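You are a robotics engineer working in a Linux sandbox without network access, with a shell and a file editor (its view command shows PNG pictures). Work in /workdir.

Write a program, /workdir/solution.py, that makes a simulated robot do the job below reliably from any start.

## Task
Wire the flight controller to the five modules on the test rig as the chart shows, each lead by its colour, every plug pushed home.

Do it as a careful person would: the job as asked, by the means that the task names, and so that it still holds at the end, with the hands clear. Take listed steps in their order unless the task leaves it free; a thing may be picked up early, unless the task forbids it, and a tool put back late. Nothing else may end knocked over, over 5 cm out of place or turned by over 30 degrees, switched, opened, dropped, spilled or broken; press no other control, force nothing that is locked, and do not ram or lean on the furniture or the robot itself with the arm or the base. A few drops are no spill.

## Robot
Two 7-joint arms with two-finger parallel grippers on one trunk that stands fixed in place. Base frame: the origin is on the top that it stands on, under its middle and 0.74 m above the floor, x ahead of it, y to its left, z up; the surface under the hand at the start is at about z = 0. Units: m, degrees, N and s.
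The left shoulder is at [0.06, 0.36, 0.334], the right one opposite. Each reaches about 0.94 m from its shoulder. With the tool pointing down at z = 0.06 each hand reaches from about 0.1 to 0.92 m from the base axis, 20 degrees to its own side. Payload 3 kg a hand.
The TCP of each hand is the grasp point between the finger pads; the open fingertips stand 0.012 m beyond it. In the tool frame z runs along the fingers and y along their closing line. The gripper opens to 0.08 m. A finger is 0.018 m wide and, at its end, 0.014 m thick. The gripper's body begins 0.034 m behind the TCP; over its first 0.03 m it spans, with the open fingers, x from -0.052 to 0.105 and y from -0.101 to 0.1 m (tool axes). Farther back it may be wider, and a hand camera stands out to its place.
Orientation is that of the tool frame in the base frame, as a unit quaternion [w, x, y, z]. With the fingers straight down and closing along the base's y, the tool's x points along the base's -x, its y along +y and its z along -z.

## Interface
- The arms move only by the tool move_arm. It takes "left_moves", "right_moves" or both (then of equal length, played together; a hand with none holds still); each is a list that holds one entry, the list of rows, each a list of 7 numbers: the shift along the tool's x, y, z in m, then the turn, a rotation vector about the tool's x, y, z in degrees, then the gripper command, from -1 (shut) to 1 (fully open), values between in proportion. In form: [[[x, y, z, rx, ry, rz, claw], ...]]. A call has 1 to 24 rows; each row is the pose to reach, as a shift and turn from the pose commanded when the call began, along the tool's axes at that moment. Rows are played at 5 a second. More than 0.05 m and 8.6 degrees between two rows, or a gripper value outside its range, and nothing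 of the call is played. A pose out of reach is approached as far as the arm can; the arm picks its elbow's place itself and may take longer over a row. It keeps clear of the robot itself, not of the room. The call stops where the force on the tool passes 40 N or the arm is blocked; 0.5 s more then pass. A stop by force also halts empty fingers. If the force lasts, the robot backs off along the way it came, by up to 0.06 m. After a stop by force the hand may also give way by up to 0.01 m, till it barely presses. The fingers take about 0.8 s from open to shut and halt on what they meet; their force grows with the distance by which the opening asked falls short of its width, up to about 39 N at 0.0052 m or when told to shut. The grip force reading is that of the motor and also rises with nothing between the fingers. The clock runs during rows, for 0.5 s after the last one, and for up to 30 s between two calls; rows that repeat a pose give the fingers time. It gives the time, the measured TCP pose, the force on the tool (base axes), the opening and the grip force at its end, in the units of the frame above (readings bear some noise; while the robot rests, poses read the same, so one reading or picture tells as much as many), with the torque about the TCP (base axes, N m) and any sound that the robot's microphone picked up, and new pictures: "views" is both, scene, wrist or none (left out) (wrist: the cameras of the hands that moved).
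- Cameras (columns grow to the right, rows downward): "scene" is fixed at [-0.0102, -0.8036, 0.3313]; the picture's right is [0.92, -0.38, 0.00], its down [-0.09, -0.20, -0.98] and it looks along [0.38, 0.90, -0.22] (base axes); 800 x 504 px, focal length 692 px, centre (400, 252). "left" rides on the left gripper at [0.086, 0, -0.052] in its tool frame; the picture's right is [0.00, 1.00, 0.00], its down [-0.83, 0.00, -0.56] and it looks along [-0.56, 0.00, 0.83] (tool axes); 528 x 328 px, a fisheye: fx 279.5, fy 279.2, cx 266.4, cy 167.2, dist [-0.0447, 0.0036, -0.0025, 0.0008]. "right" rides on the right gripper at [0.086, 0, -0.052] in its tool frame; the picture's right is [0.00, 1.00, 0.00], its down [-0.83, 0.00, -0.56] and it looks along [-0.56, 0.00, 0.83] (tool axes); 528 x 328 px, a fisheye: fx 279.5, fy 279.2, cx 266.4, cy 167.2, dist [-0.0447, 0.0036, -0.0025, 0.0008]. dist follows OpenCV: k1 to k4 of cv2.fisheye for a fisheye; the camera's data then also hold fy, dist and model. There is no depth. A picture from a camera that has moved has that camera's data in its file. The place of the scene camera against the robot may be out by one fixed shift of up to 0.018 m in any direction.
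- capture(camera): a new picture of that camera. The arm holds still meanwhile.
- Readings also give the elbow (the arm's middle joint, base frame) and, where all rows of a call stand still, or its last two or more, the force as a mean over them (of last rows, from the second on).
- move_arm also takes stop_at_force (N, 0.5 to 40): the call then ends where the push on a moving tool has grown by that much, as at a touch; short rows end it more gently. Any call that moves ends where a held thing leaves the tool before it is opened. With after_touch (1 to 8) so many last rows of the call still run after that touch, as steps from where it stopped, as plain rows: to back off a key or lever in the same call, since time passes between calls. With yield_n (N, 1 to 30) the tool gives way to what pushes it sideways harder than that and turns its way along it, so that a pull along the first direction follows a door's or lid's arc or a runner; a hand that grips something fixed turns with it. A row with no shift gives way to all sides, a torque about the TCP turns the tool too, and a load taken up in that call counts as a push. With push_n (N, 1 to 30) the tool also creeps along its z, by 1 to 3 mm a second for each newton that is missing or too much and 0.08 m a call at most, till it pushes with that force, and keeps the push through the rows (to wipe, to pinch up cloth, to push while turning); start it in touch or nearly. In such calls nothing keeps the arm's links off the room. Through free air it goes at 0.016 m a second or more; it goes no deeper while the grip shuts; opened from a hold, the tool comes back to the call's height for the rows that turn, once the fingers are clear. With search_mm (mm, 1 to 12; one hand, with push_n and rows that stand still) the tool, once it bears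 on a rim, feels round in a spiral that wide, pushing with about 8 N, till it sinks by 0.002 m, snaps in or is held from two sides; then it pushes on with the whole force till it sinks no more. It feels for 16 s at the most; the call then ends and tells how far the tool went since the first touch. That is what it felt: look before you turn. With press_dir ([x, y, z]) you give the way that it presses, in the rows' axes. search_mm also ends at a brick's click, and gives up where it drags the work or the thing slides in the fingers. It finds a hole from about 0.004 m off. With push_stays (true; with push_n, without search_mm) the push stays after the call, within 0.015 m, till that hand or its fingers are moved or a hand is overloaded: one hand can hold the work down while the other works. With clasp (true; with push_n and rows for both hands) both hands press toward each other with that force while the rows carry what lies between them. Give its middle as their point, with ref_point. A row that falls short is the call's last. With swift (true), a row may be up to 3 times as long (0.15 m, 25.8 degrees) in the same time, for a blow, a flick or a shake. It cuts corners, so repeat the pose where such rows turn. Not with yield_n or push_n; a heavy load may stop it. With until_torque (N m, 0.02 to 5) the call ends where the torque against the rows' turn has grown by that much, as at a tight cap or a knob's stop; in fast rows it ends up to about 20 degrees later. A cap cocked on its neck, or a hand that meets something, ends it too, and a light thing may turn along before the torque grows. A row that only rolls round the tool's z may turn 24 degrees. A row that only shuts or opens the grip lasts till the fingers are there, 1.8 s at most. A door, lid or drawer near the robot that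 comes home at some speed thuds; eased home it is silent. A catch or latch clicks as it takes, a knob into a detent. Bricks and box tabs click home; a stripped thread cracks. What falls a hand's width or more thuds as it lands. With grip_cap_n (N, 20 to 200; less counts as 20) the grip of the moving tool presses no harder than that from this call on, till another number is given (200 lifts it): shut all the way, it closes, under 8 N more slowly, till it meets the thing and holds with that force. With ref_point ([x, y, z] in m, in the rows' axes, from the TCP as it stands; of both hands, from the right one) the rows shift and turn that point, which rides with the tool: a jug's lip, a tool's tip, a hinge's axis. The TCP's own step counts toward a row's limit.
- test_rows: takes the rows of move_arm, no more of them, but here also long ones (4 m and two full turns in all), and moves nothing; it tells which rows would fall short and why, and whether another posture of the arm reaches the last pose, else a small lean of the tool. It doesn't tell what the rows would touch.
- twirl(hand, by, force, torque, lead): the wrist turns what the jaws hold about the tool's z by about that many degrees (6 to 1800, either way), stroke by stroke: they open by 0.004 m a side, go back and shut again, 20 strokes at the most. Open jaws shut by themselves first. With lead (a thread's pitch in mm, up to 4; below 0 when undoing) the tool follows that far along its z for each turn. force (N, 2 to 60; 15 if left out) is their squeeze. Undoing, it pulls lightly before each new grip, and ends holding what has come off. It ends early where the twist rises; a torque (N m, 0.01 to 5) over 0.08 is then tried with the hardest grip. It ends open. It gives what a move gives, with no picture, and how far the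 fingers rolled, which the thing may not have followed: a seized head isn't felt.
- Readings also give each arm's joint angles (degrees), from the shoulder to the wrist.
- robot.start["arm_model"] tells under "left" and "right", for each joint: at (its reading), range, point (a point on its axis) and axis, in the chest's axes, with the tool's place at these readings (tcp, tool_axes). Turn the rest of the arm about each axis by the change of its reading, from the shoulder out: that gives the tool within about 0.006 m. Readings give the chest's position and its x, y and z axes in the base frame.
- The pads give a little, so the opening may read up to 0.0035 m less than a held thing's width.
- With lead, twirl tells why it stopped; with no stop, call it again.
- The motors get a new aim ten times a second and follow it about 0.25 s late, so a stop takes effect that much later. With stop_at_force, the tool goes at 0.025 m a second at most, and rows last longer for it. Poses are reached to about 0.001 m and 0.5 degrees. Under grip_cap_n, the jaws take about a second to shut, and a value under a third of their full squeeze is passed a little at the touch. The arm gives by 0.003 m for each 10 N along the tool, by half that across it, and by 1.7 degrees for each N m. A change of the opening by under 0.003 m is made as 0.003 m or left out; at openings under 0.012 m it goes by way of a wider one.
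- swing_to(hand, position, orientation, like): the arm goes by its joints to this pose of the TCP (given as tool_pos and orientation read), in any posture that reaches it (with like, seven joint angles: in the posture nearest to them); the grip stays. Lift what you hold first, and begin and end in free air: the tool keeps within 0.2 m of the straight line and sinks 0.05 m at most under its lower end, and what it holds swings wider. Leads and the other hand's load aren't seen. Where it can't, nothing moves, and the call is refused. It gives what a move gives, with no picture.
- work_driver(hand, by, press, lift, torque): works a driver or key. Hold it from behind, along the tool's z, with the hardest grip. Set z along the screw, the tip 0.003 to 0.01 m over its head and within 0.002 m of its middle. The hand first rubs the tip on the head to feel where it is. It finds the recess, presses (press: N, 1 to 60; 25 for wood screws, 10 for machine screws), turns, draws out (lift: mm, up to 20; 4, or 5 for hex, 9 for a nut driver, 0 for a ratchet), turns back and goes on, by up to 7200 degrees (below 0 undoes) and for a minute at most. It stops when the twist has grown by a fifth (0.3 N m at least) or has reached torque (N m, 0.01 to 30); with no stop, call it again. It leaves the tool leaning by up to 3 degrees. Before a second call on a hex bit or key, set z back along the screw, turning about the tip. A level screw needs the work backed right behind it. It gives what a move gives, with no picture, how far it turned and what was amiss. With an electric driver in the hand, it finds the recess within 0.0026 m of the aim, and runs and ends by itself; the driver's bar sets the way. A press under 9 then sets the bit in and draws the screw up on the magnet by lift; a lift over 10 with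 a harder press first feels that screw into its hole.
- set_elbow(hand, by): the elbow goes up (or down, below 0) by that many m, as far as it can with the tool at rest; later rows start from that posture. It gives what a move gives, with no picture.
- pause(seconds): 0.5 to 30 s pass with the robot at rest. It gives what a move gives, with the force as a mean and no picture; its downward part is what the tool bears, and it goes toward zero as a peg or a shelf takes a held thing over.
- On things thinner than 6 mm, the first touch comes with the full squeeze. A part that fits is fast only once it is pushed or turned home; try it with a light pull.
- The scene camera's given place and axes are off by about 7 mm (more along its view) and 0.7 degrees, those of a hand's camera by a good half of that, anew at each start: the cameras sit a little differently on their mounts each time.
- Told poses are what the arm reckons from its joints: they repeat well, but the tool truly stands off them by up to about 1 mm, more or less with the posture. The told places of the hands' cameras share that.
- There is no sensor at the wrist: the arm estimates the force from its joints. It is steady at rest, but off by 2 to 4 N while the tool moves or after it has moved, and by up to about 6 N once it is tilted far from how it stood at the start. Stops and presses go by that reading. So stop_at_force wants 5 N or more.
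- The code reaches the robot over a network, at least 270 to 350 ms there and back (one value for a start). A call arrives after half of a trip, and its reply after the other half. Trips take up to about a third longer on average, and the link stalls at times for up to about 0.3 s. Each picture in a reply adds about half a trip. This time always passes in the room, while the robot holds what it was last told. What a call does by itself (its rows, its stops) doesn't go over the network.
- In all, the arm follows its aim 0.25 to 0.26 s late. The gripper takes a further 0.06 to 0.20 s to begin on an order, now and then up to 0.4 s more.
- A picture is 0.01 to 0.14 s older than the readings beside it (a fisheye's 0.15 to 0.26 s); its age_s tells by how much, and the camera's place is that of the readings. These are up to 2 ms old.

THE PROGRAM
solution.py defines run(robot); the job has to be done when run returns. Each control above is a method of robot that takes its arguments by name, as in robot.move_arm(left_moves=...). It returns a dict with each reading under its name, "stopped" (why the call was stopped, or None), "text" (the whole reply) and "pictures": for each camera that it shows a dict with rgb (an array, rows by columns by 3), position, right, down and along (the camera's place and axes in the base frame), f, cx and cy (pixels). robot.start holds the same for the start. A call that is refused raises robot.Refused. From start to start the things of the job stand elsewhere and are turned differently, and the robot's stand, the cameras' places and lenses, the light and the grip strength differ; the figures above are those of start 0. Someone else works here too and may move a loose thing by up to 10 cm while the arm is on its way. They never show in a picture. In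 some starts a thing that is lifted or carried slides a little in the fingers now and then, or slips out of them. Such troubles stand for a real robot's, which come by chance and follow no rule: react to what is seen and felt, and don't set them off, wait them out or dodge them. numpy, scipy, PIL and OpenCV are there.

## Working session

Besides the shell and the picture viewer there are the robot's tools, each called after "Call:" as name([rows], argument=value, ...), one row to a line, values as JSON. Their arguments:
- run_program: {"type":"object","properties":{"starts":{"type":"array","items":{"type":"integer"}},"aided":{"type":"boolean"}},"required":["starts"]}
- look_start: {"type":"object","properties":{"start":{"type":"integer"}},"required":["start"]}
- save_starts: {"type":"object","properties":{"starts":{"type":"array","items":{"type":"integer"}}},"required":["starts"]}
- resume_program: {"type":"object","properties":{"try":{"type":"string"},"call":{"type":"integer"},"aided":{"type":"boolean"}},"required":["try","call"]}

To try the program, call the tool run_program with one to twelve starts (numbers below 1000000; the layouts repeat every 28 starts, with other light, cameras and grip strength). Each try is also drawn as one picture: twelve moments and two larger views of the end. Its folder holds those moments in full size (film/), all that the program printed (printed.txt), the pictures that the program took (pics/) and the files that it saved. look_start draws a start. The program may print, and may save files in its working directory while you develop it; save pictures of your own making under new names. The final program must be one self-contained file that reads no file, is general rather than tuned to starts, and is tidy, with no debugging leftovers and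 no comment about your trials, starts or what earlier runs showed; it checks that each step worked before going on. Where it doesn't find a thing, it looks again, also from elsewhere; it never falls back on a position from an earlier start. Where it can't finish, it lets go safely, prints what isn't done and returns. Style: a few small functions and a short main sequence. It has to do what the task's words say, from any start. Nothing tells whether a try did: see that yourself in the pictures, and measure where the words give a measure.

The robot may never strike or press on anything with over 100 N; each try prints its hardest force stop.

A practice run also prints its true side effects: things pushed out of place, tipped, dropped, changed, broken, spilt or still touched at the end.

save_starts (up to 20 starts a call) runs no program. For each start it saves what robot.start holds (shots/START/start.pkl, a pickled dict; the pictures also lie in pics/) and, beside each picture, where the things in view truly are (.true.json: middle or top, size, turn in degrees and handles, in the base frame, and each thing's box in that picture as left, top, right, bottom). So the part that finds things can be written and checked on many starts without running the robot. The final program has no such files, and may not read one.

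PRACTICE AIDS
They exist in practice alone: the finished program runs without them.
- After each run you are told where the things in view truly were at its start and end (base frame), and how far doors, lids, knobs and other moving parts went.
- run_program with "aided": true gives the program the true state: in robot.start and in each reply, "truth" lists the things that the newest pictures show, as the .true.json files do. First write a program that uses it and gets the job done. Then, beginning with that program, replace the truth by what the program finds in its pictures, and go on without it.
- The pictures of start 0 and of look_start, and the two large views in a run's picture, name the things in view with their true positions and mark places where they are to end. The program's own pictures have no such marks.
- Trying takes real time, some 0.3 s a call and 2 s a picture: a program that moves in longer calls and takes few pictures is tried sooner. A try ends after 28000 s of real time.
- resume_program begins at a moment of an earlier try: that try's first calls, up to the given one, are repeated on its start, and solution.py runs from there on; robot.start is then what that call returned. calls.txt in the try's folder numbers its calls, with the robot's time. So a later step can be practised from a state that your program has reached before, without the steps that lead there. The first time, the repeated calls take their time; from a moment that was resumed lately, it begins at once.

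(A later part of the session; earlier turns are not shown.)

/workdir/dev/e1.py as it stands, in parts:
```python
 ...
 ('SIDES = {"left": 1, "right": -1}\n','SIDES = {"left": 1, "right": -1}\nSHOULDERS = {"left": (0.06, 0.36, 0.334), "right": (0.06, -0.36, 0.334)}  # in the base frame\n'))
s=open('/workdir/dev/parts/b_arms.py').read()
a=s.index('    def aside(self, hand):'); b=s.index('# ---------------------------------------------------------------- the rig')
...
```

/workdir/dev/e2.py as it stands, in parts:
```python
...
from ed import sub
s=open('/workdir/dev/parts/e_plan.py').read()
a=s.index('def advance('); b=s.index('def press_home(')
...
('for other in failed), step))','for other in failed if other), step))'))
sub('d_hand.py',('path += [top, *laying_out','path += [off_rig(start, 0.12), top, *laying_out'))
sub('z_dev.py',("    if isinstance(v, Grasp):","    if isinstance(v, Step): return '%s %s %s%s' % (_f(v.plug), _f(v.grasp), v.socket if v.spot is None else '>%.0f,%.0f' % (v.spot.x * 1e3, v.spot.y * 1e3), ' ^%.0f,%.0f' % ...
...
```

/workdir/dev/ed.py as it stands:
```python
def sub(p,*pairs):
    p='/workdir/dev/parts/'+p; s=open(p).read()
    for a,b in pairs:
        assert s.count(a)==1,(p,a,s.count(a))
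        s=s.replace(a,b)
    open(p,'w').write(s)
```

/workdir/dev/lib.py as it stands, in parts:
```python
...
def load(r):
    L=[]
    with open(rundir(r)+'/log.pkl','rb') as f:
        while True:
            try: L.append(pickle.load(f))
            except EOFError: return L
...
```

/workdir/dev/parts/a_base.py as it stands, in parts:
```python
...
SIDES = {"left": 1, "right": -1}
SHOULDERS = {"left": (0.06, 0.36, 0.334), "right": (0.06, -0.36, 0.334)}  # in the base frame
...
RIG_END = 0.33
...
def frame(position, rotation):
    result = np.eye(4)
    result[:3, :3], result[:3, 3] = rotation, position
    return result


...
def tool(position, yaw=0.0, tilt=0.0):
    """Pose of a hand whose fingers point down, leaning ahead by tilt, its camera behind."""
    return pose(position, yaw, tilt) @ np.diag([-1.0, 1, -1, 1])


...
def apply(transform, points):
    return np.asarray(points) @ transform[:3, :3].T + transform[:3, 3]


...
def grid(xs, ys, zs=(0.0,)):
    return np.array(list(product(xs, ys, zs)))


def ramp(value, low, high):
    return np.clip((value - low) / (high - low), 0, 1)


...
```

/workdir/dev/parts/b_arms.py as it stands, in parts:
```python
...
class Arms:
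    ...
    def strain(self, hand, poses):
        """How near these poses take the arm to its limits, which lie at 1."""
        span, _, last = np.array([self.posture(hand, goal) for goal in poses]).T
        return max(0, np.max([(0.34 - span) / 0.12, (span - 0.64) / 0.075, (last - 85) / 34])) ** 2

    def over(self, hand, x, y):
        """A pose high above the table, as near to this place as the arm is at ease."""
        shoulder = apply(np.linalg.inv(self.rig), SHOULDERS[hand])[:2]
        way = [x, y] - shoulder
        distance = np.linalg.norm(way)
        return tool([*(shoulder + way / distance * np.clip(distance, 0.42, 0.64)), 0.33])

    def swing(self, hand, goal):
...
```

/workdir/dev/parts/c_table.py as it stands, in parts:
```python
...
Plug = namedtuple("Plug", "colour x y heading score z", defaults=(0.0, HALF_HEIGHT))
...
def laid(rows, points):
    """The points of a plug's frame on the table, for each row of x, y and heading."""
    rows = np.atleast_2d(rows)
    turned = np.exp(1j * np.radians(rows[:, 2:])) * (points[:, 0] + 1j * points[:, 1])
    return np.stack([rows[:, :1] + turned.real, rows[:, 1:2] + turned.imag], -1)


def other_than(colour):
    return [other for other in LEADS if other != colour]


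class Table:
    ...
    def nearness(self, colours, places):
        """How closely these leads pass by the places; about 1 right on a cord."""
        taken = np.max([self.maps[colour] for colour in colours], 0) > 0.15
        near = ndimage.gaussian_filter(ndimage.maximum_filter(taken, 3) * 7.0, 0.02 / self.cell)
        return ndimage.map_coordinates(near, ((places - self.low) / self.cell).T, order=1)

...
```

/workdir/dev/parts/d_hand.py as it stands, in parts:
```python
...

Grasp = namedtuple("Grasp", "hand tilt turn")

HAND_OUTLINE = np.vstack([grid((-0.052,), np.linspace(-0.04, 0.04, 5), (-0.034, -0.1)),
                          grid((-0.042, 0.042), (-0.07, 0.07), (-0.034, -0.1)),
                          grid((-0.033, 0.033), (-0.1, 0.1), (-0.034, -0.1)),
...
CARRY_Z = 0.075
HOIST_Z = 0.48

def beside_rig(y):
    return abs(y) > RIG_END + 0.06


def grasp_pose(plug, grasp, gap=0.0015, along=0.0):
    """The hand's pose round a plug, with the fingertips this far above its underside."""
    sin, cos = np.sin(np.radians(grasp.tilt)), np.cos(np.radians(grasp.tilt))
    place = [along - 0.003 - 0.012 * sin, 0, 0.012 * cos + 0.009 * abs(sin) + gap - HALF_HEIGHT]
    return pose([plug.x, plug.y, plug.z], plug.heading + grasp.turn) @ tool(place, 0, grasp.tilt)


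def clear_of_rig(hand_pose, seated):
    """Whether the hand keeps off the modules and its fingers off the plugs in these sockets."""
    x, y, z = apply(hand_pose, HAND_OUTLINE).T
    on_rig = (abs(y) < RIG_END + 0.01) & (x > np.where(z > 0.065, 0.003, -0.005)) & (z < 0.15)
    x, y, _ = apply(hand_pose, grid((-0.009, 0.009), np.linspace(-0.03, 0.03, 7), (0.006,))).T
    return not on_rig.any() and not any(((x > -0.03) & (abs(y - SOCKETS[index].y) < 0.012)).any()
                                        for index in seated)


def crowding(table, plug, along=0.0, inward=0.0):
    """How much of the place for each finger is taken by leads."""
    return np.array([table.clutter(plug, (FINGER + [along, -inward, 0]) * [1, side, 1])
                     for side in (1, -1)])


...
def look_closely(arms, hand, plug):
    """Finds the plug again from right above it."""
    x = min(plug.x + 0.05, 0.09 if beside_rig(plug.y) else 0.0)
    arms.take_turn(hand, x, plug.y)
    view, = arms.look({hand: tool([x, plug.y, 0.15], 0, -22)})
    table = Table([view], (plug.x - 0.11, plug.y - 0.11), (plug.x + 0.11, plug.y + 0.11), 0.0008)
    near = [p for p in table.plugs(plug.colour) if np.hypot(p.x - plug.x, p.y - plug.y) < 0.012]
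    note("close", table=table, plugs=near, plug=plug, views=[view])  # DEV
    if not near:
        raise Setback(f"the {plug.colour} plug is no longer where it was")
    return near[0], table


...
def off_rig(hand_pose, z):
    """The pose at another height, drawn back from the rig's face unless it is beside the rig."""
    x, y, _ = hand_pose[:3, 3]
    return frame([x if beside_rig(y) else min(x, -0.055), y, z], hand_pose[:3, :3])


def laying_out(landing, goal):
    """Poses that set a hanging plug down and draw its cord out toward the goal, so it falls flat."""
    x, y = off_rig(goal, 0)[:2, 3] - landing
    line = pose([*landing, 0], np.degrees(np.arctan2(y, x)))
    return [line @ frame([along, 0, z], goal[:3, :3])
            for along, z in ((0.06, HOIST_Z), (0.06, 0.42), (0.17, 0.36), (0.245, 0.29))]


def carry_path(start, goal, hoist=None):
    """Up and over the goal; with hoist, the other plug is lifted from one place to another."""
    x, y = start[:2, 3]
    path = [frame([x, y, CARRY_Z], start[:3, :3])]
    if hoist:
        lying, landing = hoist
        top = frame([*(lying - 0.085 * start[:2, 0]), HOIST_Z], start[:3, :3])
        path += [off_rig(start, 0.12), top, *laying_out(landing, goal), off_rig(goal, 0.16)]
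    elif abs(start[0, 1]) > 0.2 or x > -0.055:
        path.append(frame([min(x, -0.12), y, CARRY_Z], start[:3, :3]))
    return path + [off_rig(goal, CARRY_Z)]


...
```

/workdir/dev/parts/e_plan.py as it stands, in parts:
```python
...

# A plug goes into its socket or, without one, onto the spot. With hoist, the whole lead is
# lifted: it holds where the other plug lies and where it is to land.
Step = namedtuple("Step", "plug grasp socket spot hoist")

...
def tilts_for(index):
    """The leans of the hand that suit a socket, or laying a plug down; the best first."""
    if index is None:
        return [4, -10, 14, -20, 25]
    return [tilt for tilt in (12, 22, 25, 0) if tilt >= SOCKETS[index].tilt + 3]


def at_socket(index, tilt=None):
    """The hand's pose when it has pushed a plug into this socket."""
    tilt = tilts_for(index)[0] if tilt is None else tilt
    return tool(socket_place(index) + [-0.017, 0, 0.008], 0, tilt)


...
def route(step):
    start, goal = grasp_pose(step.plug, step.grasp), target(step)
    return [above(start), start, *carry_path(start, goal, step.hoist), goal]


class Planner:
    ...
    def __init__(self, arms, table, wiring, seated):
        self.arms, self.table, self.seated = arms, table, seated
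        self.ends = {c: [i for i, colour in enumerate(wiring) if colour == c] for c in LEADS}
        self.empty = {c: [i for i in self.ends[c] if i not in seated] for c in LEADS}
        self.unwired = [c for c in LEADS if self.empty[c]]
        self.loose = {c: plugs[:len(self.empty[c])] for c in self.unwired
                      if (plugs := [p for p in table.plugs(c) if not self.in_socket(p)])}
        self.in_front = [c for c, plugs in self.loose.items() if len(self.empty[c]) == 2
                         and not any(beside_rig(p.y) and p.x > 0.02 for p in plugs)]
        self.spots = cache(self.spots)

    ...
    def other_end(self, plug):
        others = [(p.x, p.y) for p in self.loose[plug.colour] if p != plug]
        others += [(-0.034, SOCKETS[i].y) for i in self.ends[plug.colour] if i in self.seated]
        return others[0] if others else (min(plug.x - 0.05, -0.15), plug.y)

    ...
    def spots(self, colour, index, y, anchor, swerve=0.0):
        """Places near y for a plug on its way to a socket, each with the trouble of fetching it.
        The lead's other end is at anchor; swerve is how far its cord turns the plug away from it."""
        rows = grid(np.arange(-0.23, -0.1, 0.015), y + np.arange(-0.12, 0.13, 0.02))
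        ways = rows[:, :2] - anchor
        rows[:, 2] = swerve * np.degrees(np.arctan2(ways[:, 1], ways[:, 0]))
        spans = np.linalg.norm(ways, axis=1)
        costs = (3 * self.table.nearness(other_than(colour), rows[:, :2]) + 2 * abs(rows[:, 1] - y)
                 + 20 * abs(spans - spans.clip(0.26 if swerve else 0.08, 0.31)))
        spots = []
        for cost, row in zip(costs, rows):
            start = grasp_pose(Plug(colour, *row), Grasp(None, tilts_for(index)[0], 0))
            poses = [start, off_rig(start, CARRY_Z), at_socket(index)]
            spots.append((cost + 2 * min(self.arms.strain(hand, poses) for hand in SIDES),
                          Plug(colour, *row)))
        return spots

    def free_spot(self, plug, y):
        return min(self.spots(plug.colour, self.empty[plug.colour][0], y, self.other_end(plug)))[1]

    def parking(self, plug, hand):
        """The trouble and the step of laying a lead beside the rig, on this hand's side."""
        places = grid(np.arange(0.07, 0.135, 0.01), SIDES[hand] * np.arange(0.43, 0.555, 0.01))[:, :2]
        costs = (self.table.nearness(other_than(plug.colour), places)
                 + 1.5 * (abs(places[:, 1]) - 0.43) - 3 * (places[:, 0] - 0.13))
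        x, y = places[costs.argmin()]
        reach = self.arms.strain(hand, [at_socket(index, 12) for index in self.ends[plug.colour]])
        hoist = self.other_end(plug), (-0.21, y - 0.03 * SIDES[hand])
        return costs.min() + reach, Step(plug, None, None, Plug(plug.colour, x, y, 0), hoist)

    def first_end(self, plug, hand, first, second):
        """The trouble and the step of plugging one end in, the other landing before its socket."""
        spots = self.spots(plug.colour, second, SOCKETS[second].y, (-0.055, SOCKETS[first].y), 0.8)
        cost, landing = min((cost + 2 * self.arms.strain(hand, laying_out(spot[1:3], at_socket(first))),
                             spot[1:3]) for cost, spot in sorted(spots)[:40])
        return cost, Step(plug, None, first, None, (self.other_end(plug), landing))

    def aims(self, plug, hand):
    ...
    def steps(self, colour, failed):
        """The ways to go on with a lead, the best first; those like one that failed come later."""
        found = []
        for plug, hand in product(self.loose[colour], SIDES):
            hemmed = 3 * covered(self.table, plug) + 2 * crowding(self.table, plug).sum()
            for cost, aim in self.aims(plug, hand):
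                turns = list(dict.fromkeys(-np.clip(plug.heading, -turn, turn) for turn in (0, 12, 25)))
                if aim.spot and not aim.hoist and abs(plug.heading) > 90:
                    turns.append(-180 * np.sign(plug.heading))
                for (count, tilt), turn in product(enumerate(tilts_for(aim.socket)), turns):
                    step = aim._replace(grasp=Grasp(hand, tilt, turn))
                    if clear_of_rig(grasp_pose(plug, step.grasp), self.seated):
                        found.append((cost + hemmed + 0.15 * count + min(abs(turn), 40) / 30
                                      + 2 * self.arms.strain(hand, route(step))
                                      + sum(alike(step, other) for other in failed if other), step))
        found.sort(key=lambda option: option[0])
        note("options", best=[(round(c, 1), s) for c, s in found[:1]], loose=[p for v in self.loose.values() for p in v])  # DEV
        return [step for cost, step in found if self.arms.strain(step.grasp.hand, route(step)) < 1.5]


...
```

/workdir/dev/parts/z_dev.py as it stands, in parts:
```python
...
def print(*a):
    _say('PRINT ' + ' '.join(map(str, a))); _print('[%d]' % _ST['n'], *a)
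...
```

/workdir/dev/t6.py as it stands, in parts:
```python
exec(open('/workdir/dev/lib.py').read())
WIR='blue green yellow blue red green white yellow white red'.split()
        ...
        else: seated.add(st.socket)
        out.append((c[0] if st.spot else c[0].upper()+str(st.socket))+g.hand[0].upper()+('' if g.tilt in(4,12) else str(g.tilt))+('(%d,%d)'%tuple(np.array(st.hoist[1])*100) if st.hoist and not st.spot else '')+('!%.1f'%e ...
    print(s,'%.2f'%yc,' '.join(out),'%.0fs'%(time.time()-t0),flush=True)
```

```bash
cd /workdir && cat > dev/e3.py <<'E'
import sys; sys.path.insert(0,'/workdir/dev')
from ed import sub
sub('b_arms.py',
('"""How near these poses take the arm to its limits, which lie at 1."""','"""The trouble that the arm has with these poses: 0 where it is at ease, 6 at its limits."""'),
('        return max(0, np.max([(0.34 - span) / 0.12, (span - 0.64) / 0.075, (last - 85) / 34])) ** 2',
 '        return 6 * max(0, np.max([(0.36 - span) / 0.14, (span - 0.62) / 0.09, (last - 80) / 39])) ** 4'))
sub('d_hand.py',
('def beside_rig(y):\n    return abs(y) > RIG_END + 0.06\n','def beside_rig(x, y):\n    return abs(y) > RIG_END + (0.03 if x > 0.04 else 0.1)\n'),
('0.09 if beside_rig(plug.y) else','0.09 if beside_rig(plug.x, plug.y) else'),
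('x if beside_rig(y) else','x if beside_rig(x, y) else'),
('''    on_rig = (abs(y) < RIG_END + 0.01) & (x > np.where(z > 0.065, 0.003, -0.005)) & (z < 0.15)
''','''    on_rig = ((abs(y) < np.where(x < 0.07, RIG_END, 0.25)) & (z < 0.15)
              & (x > np.where(z > 0.065, 0.003, -0.005)))
'''))
sub('e_plan.py',
('any(beside_rig(p.y) and p.x > 0.02 for p in plugs)','any(plug.x > 0.04 for plug in plugs)'),
('''            start = grasp_pose(Plug(colour, *row), Grasp(None, tilts_for(index)[0], 0))
            poses = [start, off_rig(start, CARRY_Z), at_socket(index)]
            spots.append((cost + 2 * min(self.arms.strain(hand, poses) for hand in SIDES),
                          Plug(colour, *row)))
        return spots
''','''            strain = min(self.arms.strain(hand, [tool([*row[:2], CARRY_Z], row[2], tilt), at_socket(index, tilt)])
                         for hand, tilt in product(SIDES, tilts_for(index)[:2]))
            spots.append((cost + strain, Plug(colour, *row)))
        return sorted(spots)
'''),
('return min(self.spots(plug.colour, self.empty[plug.colour][0], y, self.other_end(plug)))[1]','return self.spots(plug.colour, self.empty[plug.colour][0], y, self.other_end(plug))[0][1]'),
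('np.arange(0.07, 0.135, 0.01), SIDES[hand] * np.arange(0.43, 0.555, 0.01)','np.arange(0.09, 0.135, 0.01), SIDES[hand] * np.arange(0.42, 0.555, 0.01)'),
('''(self.table.nearness(other_than(plug.colour), places)
                 + 1.5 * (abs(places[:, 1]) - 0.43)''','''(3 * self.table.nearness(other_than(plug.colour), places)
                 + 6 * (abs(places[:, 1]) - 0.42)'''),
('''        reach = self.arms.strain(hand, [at_socket(index, 12) for index in self.ends[plug.colour]])
''','''        reach = max(min(self.arms.strain(hand, [at_socket(index, tilt)]) for tilt in (0, 25))
                    for index in self.ends[plug.colour])
'''),
('return costs.min() + reach, Step','return costs.min() + min(reach / 2, 4), Step'),
('''        cost, landing = min((cost + 2 * self.arms.strain(hand, laying_out(spot[1:3], at_socket(first))),
                             spot[1:3]) for cost, spot in sorted(spots)[:40])
        return cost, Step(plug, None, first, None, (self.other_end(plug), landing))
''','''        cost, landing = min(spots[:40], key=lambda spot: spot[0] + self.arms.strain(
            hand, laying_out(spot[1][1:3], at_socket(first))))
        return cost, Step(plug, None, first, None, (self.other_end(plug), landing[1:3]))
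'''),
('(12, 22, 25, 0) if','(12, 0, 22, 25) if'),
('+ 2 * crowding(self.table, plug).sum()','+ 2 * crowding(self.table, plug).sum() + abs(plug.heading) / 90'),
('+ 2 * self.arms.strain(hand, route(step))','+ self.arms.strain(hand, route(step))'),
('route(step)) < 1.5]','route(step)) < 12]'))
E
python3 dev/e3.py; sed -i "s/if e>0.6 else/if e>1.5 else/; s/if cost>3 else/if cost>4 else/" dev/t6.py
(python3 dev/t6.py $(seq 0 13) > /tmp/a.txt & python3 dev/t6.py $(seq 14 27) > /tmp/b.txt; wait; cat /tmp/a.txt /tmp/b.txt)
```

```text
0 0.00 rL bR gL14 yR W8L22(-17,2) W6R Y2R(-23,-13) Y7L G5L(-15,22) G1R B3R0(-23,23)!4.5$5 B0R25 R9L(-20,-1) R4R0 4s
1 -0.05 gR-20 rR bL-10 yL W8L22(-17,2) W6R0 Y7L(-23,10) Y2R G1R(-23,-1) G5L B3L(-21,27) B0R25 R9R0(-18,-3) R4R0 5s
2 -0.10 rR bL wR gR-20 Y7L(-15,10) Y2R G1R(-23,-1) G5L W6R0(-17,-28) W8L22 B3L(-21,27) B0R25 R9R0(-18,-1)$4 R4R0!2.8 5s
3 -0.05 bL!8.4$9 green NONE 1s
4 -0.07 bL-20 rR yL14 wR G5R0(-23,16)!2.0 G1R Y7L(-23,10) Y2R W6R0(-11,-31) W8L22 B3L(-21,27) B0R25 R9R0(-18,-3) R4R0!1.9 5s
5 -0.05 bL-10 gR-20 rR wL Y2R0(-15,-13) Y7L G1R(-23,-1) G5L W8L22(-21,4) W6R0 B3L(-21,27) B0R25 R4R(-14,-26) R9L25 5s
6 -0.04 bL-10 gR-20 wR14 rL Y7L(-23,10) Y2R G1R(-23,-1) G5L W6R(-11,-31) W8L22 B3L(-21,27) B0R25 R9L22(-20,0) R4R0 5s
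7 -0.14 bR rR wR-10 yL25 G1R(-23,-1) G5L Y7L(-21,12) Y2R0 W6R0(-15,-28) W8L25!3.1$4 B3R0(-23,25)!2.0 B0R25 R4R0(-11,-40)$4 R9R0!1.8 5s
8 0.05 bL-20 gL14 rR yR-10 W8L22(-23,-1) W6R Y2R(-23,-13) Y7L G5L(-15,22) G1R B3L(-14,31) B0R25 R4R(-15,-26) R9L 5s
9 -0.05 gR-20 rR bL-20 wL Y7L(-23,10) Y2R G1R(-23,-1) G5L W8L22(-21,4) W6R0 B3L(-21,27) B0R25 R4R(-14,-26) R9L25 5s
10 -0.05 bL25!6.9$9 gR-10 rR yL W8L22(-17,2) W6R0 Y7L(-23,10) Y2R G1R(-23,-1) G5L B3L(-21,27) B0R25 R4R(-14,-26) R9L25 4s
11 -0.05 gR-20 bL-10 rR yL W8L22(-17,2) W6R0 Y7L(-23,10) Y2R G1R(-23,-1) G5L B3L(-21,27) B0R25 R9R0(-18,-3) R4R0 4s
12 -0.06 bL-20 gR-20 rR wL Y7L(-21,10) Y2R G1R(-23,-1) G5L W8L22(-21,4) W6R0 B3L(-21,27) B0R25 R9R0(-18,-3) R4R0!1.6 5s
13 -0.09 bR wL rR gR-20 Y7L(-15,10) Y2R G1R(-23,-1) G5L W6L0(-23,-20)!2.8 W8L22 B3R0(-23,25)!2.7 B0R25 R9R0(-18,-1) R4R0!2.5 5s
14 -0.05 bR14 gR-20 rL wL Y7L(-23,10) Y2R G1R(-23,-1) G5L W8L22(-21,4) W6R0 B3R0(-23,23)!2.0 B0R25 R9L(-20,0)!2.9 R4R0 5s
15 -0.05 bL-20 gR-10 rR wL14 Y7L22(-23,10) Y2R G1R(-23,-1) G5L W8L22(-21,4) W6R0 B3L(-21,27) B0R25 R9R0(-18,-3) R4R0 4s
16 -0.14 bR gR-10 rR wL Y7L25(-15,10)!2.5 Y2R0 G1R(-23,-1) G5L W6L0(-23,-18)!3.5$7 W8L25!2.8$4 B3R0(-23,25)!2.0 B0R25 R4R0(-11,-40)$4 R9R0!1.8 5s
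17 -0.05 rR bR wL gL14 Y7L(-23,10) Y2R G5L(-23,18) G1R W6L0(-23,-20)!2.3 W8L22 B0R25(-23,4) B3L0 R4R(-14,-26) R9L25 5s
18 -0.10 gR bL rR wL Y7L(-15,10) Y2R G1R(-23,-1) G5L W8L22(-21,6) W6R0 B3L(-21,27) B0R25 R9R0(-18,-1)$4 R4R0!2.9$4 5s
19 -0.05 bL-10 gR-10 rR wL Y7L(-23,10) Y2R G1R(-23,-1) G5L W8L22(-21,4) W6R0 B3L(-21,27) B0R25 R4R(-14,-26) R9L25 5s
20 -0.07 bL!2.3 gR-20 rR wL Y7L(-20,10) Y2R G1R(-23,-1) G5L W8L22(-21,4) W6R0 B3L(-21,27) B0R25 R9R0(-18,-3) R4R0!2.1 4s
21 -0.14 bR-10 wR rR yL25 G5R0(-23,16)!5.5$6 G1R Y7L(-21,12) Y2R0 W6R0(-15,-28) W8L25!3.1$4 B3R0(-23,25)!2.0 B0R25 R4R0(-11,-40)$4 R9R0!1.8 4s
22 0.06 gR-20 bL-20 rL-10 wR Y7L0(-17,10) Y2R G1R(-21,-5) G5L0 W6R(-23,-24) W8L22 B3L0(-14,31) B0R25 R9L(-20,-1) R4R 4s
23 0.05 bL-10 gR rL-10 wR Y2R(-23,-13) Y7L G1R(-21,-5) G5L0 W6R(-23,-24) W8L22 B3L(-14,31) B0R25 R9L(-20,-1) R4R 4s
24 -0.05 bL-10 rR gL yL W8L22(-17,2) W6R0 Y7L(-23,10) Y2R G5L(-23,18) G1R B3L(-21,27) B0R25 R4R(-14,-26) R9L25 4s
25 -0.10 gR-10 rR bL-10 wL Y7L22(-15,10) Y2R G1R(-23,-1) G5L W8L22(-21,6) W6R0 B3L(-21,27) B0R25 R9R0(-18,-1)$4 R4R0!3.0$4 4s
26 -0.05 gR-20 rR bR wL Y7L(-23,10) Y2R G1R(-23,-1) G5L W6L0(-23,-20)!2.3 W8L22 B0R25(-23,4) B3L0 R9R0(-18,-3) R4R0 5s
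27 -0.03 bL-10 gR-20 rR yL W8L22(-17,2) W6R Y7L(-23,10) Y2R G1R(-23,-1) G5L B3L(-18,29) B0R25 R4R(-14,-26) R9L22 5s
```

```bash
cd /workdir && python3 - <<'E'
import pickle,numpy as np
L=pickle.load(open('dev/lay.pkl','rb'))
for s in (0,3,10,20):
    f,yc,P=L[s]; print(s,f,round(yc,3),[(p[0][0],round(p[1]+f,3),round(p[2]+yc,3),round(p[3])) for p in P])
E
python3 dev/t6.py 3 10 -v | head -4
```

```text
0 0.415 0.0 [('y', 0.277, 0.013, -4), ('y', 0.27, -0.091, -4), ('b', 0.259, 0.156, 22), ('r', 0.346, 0.205, 3), ('r', 0.352, 0.101, 4), ('g', 0.359, -0.2, -17), ('g', 0.328, -0.299, -17), ('w', 0.348, 0.028, 14), ('w', 0.372, -0.073, 14)]
3 0.415 -0.051 [('y', 0.298, np.float64(-0.138), -10), ('y', 0.312, np.float64(-0.166), 26), ('b', 0.419, np.float64(0.369), -32), ('b', 0.363, np.float64(0.281), -32), ('r', 0.284, np.float64(0.08), -2), ('r', 0.281, np.float64(-0.025), 1), ('g', 0.352, np.float64(-0.335), 23), ('g', 0.392, np.float64(-0.431), 23), ('w', 0.37, np.float64(0.002), -5), ('w', 0.364, np.float64(-0.102), -3)]
10 0.465 -0.048 [('y', 0.331, np.float64(-0.05), 23), ('y', 0.37, np.float64(-0.146), 22), ('b', 0.473, np.float64(0.311), -31), ('b', 0.42, np.float64(0.221), -31), ('r', 0.338, np.float64(0.178), 22), ('r', 0.377, np.float64(0.082), 22), ('g', 0.38, np.float64(-0.331), -39), ('g', 0.315, np.float64(-0.412), -39), ('w', 0.35, np.float64(0.013), 0), ('w', 0.321, np.float64(-0.097), 6)]
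20 0.465 -0.069 [('y', 0.311, np.float64(-0.033), 14), ('y', 0.326, np.float64(-0.135), 10), ('b', 0.468, np.float64(0.347), -28), ('b', 0.419, np.float64(0.255), -28), ('r', 0.343, np.float64(0.177), 16), ('r', 0.371, np.float64(0.077), 16), ('g', 0.376, np.float64(-0.306), -22), ('g', 0.338, np.float64(-0.402), -22), ('w', 0.361, np.float64(0.029), 3), ('w', 0.366, np.float64(-0.075), 3)]
blue Grasp(hand='left', tilt=4, turn=np.float64(12.0)) None 9.4 20/-5 23/-5 21/-5 20/-5 48/-17 36/10 30/10 31/6 32/5 37/-1 38/-1 39/-1
3 -0.05 bL!8.4$9 green NONE 1s
blue Grasp(hand='left', tilt=25, turn=np.float64(25.0)) None 8.7 21/19 26/19 23/19 22/20 44/0 30/12 25/12 26/7 29/5 36/-1 37/-1 39/-1
green Grasp(hand='right', tilt=-10, turn=np.float64(25.0)) None 2.5 27/17 28/17 27/17 26/17 46/1 42/-11 37/-11 40/-8 43/-7 49/-10 49/-10 50/-10
```

```bash
cd /workdir && cat > dev/e4.py <<'E'
import sys; sys.path.insert(0,'/workdir/dev')
from ed import sub
sub('b_arms.py',
('''    def over(self, hand, x, y):
        """A pose high above the table, as near to this place as the arm is at ease."""
        shoulder = apply(np.linalg.inv(self.rig), SHOULDERS[hand])[:2]
        way = [x, y] - shoulder
        distance = np.linalg.norm(way)
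        return tool([*(shoulder + way / distance * np.clip(distance, 0.42, 0.64)), 0.33])
''','''    def within(self, hand, place, near, far):
        """The nearest place that is between these distances from the arm's foot."""
        foot = apply(np.linalg.inv(self.rig), SHOULDERS[hand])[:2]
        distance = np.linalg.norm(place - foot)
        return foot + (place - foot) / distance * np.clip(distance, near, far)

    def over(self, hand, x, y):
        """A pose high above the table, as near to this place as the arm is at ease."""
        return tool([*self.within(hand, (x, y), 0.42, 0.64), 0.33])
'''))
sub('d_hand.py',
('''    """Up and over the goal; with hoist, the other plug is lifted from one place to another."""''',
 '''    """Up and over the goal; with hoist, the whole lead is lifted and laid out again."""'''),
('''        lying, landing = hoist
        top = frame([*(lying - 0.085 * start[:2, 0]), HOIST_Z], start[:3, :3])
        path += [off_rig(start, 0.12), top, *laying_out(landing, goal), off_rig(goal, 0.16)]
''','''        path += [off_rig(start, 0.12), frame([*hoist.top, HOIST_Z], start[:3, :3]),
                 *laying_out(hoist.landing, goal), off_rig(goal, 0.16)]
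'''),
('Grasp = namedtuple("Grasp", "hand tilt turn")\n','''Grasp = namedtuple("Grasp", "hand tilt turn")
# A lead is lifted by one plug till the hand is over top; its other plug comes down at landing.
Hoist = namedtuple("Hoist", "top landing")
'''))
sub('e_plan.py',
('''# A plug goes into its socket or, without one, onto the spot. With hoist, the whole lead is
# lifted: it holds where the other plug lies and where it is to land.
''','''# A plug goes into its socket or, without one, onto the spot.
'''),
('''    def parking(self, plug, hand):''','''    def hoisting(self, plug, hand, landing):
        """The trouble and the way of lifting a lead so that its other plug is dragged little."""
        ideal = laid([*self.other_end(plug), plug.heading], grid((0.085,), (0,)))[0, 0]
        top = self.arms.within(hand, (min(ideal[0], 0), ideal[1]), 0, 0.64)
        return 10 * np.linalg.norm(top - ideal), Hoist(tuple(top), landing)

    def parking(self, plug, hand):'''),
('''        hoist = self.other_end(plug), (-0.21, y - 0.03 * SIDES[hand])
        return costs.min() + min(reach / 2, 4), Step''','''        drag, hoist = self.hoisting(plug, hand, (-0.21, y - 0.03 * SIDES[hand]))
        return costs.min() + min(reach / 2, 4) + drag, Step'''),
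('''        return cost, Step(plug, None, first, None, (self.other_end(plug), landing[1:3]))
''','''        drag, hoist = self.hoisting(plug, hand, landing[1:3])
        return cost + drag, Step(plug, None, first, None, hoist)
'''),
('''                 + 20 * abs(spans - spans.clip(0.26 if swerve else 0.08, 0.31)))
''','''                 + 20 * abs(spans - spans.clip(0.25 if swerve else 0.08, 0.31))
                 + 2 * ramp(rows[:, 0] + self.arms.rig[0, 3], 0.3, 0.18) ** 2)
'''))
E
python3 dev/e4.py
(python3 dev/t6.py $(seq 0 13) > /tmp/a.txt & python3 dev/t6.py $(seq 14 27) > /tmp/b.txt; wait; cat /tmp/a.txt /tmp/b.txt | grep -E '^(0|2|3|7|10|16|20|21|23) ')
```

```text
0 0.00 rL bR gL yR W8L22(-11,4) W6R Y2R(-11,-13) Y7L G5L(-12,22) G1R bR$6 bR$6 bR$6 bR$6 bR$6 bR$6 bR$6 bR$6 bR$6 bR$6 6s
2 -0.10 rR bL wL gR-20 Y7L(-14,10) Y2R G1R(-20,-3) G5L W8L22(-20,6) W6R0 B3L(-17,29) B0R25 R9R0(-18,-1)$4 R4R0!2.8 4s
3 -0.05 bR rL wL yL G5L(-12,22) G1R Y7L(-11,10) Y2R W8L22(-20,4) W6R0 bR$6 bR$6 bR$6 bR$6 bR$6 bR$6 bR$6 bR$6 bR$6 bR$6 7s
7 -0.14 bR rR wR-10 yL G1R(-17,-3) G5L Y7L(-20,14) Y2R0 W6R0(-14,-28) W8L25!3.1$4 B3R0(-21,25)!2.3 B0R25 R4R0(-11,-40)$4 R9R0!1.8 4s
10 -0.05 bR25!1.6$5 gR-10 rL yL W8L22(-14,2) W6R Y7L(-15,10) Y2R G1R(-20,-3) G5L B3R0(-23,25)!3.5$4 B0R25 R9L(-18,0)!2.6 R4R0 5s
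16 -0.14 bR gR-10 rR wL Y7L(-12,10) Y2R G1R(-20,-3) G5L wL$7 wL$7 wL$7 wL$7 wL$7 wL$7 wL$7 wL$7 wL$7 wL$7 wL$7 wL$7 7s
20 -0.07 bL!2.3 gR-20 rR wL Y7L(-15,10) Y2R G1R(-20,-3) G5L W8L22(-20,4) W6R0 B3L(-17,29) B0R25 R9R0(-18,-3) R4R0!2.1 5s
21 -0.14 bR-10 wR rR yL14 G5R0(-21,18)!5.5$6 G1R Y7L(-20,14) Y2R0 W6R0(-14,-28) W8L25!3.1$4 B3R0(-21,25)!2.3 B0R25 R4R0(-11,-40)$4 R9R0!1.8 5s
23 0.05 bL-10 gR rR wL Y7L(-15,10) Y2R G1R(-18,-9) G5L W8L22(-20,0) W6R B3L(-11,31) B0R25 R4R(-15,-26) R9L 5s
```

```bash
cd /workdir && ls -la dev dev/parts && wc -l dev/parts/* && cat dev/build.py && cat dev/t6.py
```

```text
dev:
total 248
drwxr-xr-x 5 agent agent  4096 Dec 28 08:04 .
drwxr-xr-x 7 agent agent  4096 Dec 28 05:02 ..
-rw-r--r-- 1 agent agent   452 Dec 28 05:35 build.py
-rw-r--r-- 1 agent agent  3228 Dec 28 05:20 cal.py
-rw-r--r-- 1 agent agent  1820 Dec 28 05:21 cal2.py
-rw-r--r-- 1 agent agent  1565 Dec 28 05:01 common.py
-rw-r--r-- 1 agent agent  1742 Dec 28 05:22 det.py
-rw-r--r-- 1 agent agent 20249 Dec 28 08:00 e1.py
-rw-r--r-- 1 agent agent  3657 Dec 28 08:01 e2.py
-rw-r--r-- 1 agent agent  3474 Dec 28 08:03 e3.py
-rw-r--r-- 1 agent agent  3301 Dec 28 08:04 e4.py
-rw-r--r-- 1 agent agent   185 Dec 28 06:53 ed.py
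-rw-r--r-- 1 agent agent 19093 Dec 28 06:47 lay.pkl
-rw-r--r-- 1 agent agent  1868 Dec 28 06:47 lay.py
-rw-r--r-- 1 agent agent  2140 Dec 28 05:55 lib.py
-rw-r--r-- 1 agent agent  1894 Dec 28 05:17 m2.py
-rw-r--r-- 1 agent agent  1086 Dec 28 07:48 mkx.py
-rw-r--r-- 1 agent agent  2165 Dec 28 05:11 motion.py
drwxr-xr-x 2 agent agent  4096 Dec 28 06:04 parts
drwxr-xr-x 2 agent agent  4096 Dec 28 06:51 parts_v2
drwxr-xr-x 2 agent agent  4096 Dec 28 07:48 parts_v3
-rw-r--r-- 1 agent agent   785 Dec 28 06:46 rmap.py
-rw-r--r-- 1 agent agent   510 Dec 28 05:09 show.py
-rw-r--r-- 1 agent agent 53914 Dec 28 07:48 solution_v3.py
-rw-r--r-- 1 agent agent   821 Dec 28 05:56 sv.py
-rw-r--r-- 1 agent agent   784 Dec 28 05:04 sweep.py
-rw-r--r-- 1 agent agent  1146 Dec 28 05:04 sweep2.py
-rw-r--r-- 1 agent agent   568 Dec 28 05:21 t.py
-rw-r--r-- 1 agent agent  2244 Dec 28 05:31 t1.py
-rw-r--r-- 1 agent agent  1110 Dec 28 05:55 t2.py
-rw-r--r-- 1 agent agent   462 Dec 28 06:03 t3.py
-rw-r--r-- 1 agent agent   842 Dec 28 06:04 t4.py
-rw-r--r-- 1 agent agent   781 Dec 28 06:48 t5.py
-rw-r--r-- 1 agent agent  2569 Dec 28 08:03 t6.py
-rw-r--r-- 1 agent agent   913 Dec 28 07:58 t7.py
-rw-r--r-- 1 agent agent  2747 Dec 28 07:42 tl.py
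-rw-r--r-- 1 agent agent   324 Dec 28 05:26 v1.py
-rw-r--r-- 1 agent agent  2251 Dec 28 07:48 x_lift.py
-rw-r--r-- 1 agent agent   582 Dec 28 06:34 x_look.py
-rw-r--r-- 1 agent agent  1227 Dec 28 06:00 x_post.py
-rw-r--r-- 1 agent agent   719 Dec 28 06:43 x_reach.py

dev/parts:
total 76
drwxr-xr-x 2 agent agent  4096 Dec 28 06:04 .
drwxr-xr-x 5 agent agent  4096 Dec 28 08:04 ..
-rw-r--r-- 1 agent agent  5867 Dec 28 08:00 a_base.py
-rw-r--r-- 1 agent agent 13586 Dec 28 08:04 b_arms.py
-rw-r--r-- 1 agent agent  5106 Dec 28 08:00 c_table.py
-rw-r--r-- 1 agent agent 15032 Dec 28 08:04 d_hand.py
-rw-r--r-- 1 agent agent 15591 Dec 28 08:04 e_plan.py
-rw-r--r-- 1 agent agent  3165 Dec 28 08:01 z_dev.py
  146 dev/parts/a_base.py
  274 dev/parts/b_arms.py
   99 dev/parts/c_table.py
  309 dev/parts/d_hand.py
  298 dev/parts/e_plan.py
   52 dev/parts/z_dev.py
 1178 total
import sys,glob,re
P='/workdir/dev/parts/'
core=''.join(open(f).read() for f in sorted(glob.glob(P+'[a-e]_*.py')))
if len(sys.argv)>1 and sys.argv[1]=='final':
    out=''.join(l for l in core.splitlines(True) if not l.rstrip().endswith('# DEV'))
else:
    out=core+open(P+'z_dev.py').read()+(open(sys.argv[1]).read() if len(sys.argv)>1 else '')
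compile(out,'s','exec'); open('/workdir/solution.py','w').write(out); print(len(out.splitlines()),'lines')
exec(open('/workdir/dev/lib.py').read())
WIR='blue green yellow blue red green white yellow white red'.split()
LAY=pickle.load(open('/workdir/dev/lay.pkl','rb'))
class Fake(Table):
    def __init__(s,P,seated):
        s.low=np.array([-.36,-.62]); s.cell=.0015; s.P=P; s.maps={c:np.zeros((387,827),np.float32) for c in LEADS}
        px=lambda q:((np.array(q)-s.low)/s.cell)[...,::-1].round().astype(np.int32)
        t=np.linspace(0,1,40)[:,None]
        for c in LEADS:
            ps=[p for p in P if p.colour==c]
            for p in ps: cv2.fillPoly(s.maps[c],[px(laid(p[1:4],np.array([[.013,.009],[.013,-.009],[-.013,-.009],[-.013,.009]]))[0])],1)
            ps+=[Plug(c,-0.013,SOCKETS[i].y,0) for i in seated if WIR[i]==c]
            if len(ps)<2: continue
            for k in np.arange(0.02,0.3,0.005):
                a,b=(laid(p[1:4],np.array([[-.02,0],[-k,0]]))[0] for p in ps)
                q=(1-t)**3*a[0]+3*t*(1-t)**2*a[1]+3*t*t*(1-t)*b[1]+t**3*b[0]
                if np.linalg.norm(np.diff(q,axis=0),axis=1).sum()>0.36: break
            cv2.polylines(s.maps[c],[px(q)],False,1,2)
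    def plugs(s,c): return [p for p in s.P if p.colour==c]
class R: start={}
for s,(face,yc,P) in LAY.items():
    if len(sys.argv)>1 and str(s) not in sys.argv[1:]: continue
    P=[Plug(*p) for p in P]; seated=set(); out=[]; t0=time.time()
    arms=Arms(R); arms.rig=pose([face,yc,0])
    for _ in range(20):
        pl=Planner(arms,Fake(P,seated),WIR,seated)
        if not pl.loose: break
        c=pl.next_lead({c:[] for c in LEADS}); steps=pl.steps(c,[])
        if not steps: out.append(c+' NONE'); break
        st=steps[0]; cost=NOTES[-1][1]['best'][0][0]; P.remove(st.plug); g=st.grasp; e=arms.strain(g.hand,route(st))
        if '-v' in sys.argv: print(c,g,st.socket,cost,' '.join('%d/%d'%(arms.posture(g.hand,q)[0]*100,arms.posture(g.hand,q)[2]) for q in route(st)))
        if st.hoist:
            P=[p for p in P if p.colour!=c]; end=np.array(st.spot[1:3] if st.spot else (-0.055,SOCKETS[st.socket].y)); w=np.array(st.hoist[1])-end
            P.append(Plug(c,*st.hoist[1],np.degrees(np.arctan2(w[1],w[0]))*(1 if st.spot else 0.8)))
        if st.spot: P.append(st.spot)
        else: seated.add(st.socket)
        out.append((c[0] if st.spot else c[0].upper()+str(st.socket))+g.hand[0].upper()+('' if g.tilt in(4,12) else str(g.tilt))+('(%d,%d)'%tuple(np.array(st.hoist[1])*100) if st.hoist and not st.spot else '')+('!%.1f'%e if e>1.5 else '')+('$%.0f'%cost if cost>4 else ''))
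    print(s,'%.2f'%yc,' '.join(out),'%.0fs'%(time.time()-t0),flush=True)
```

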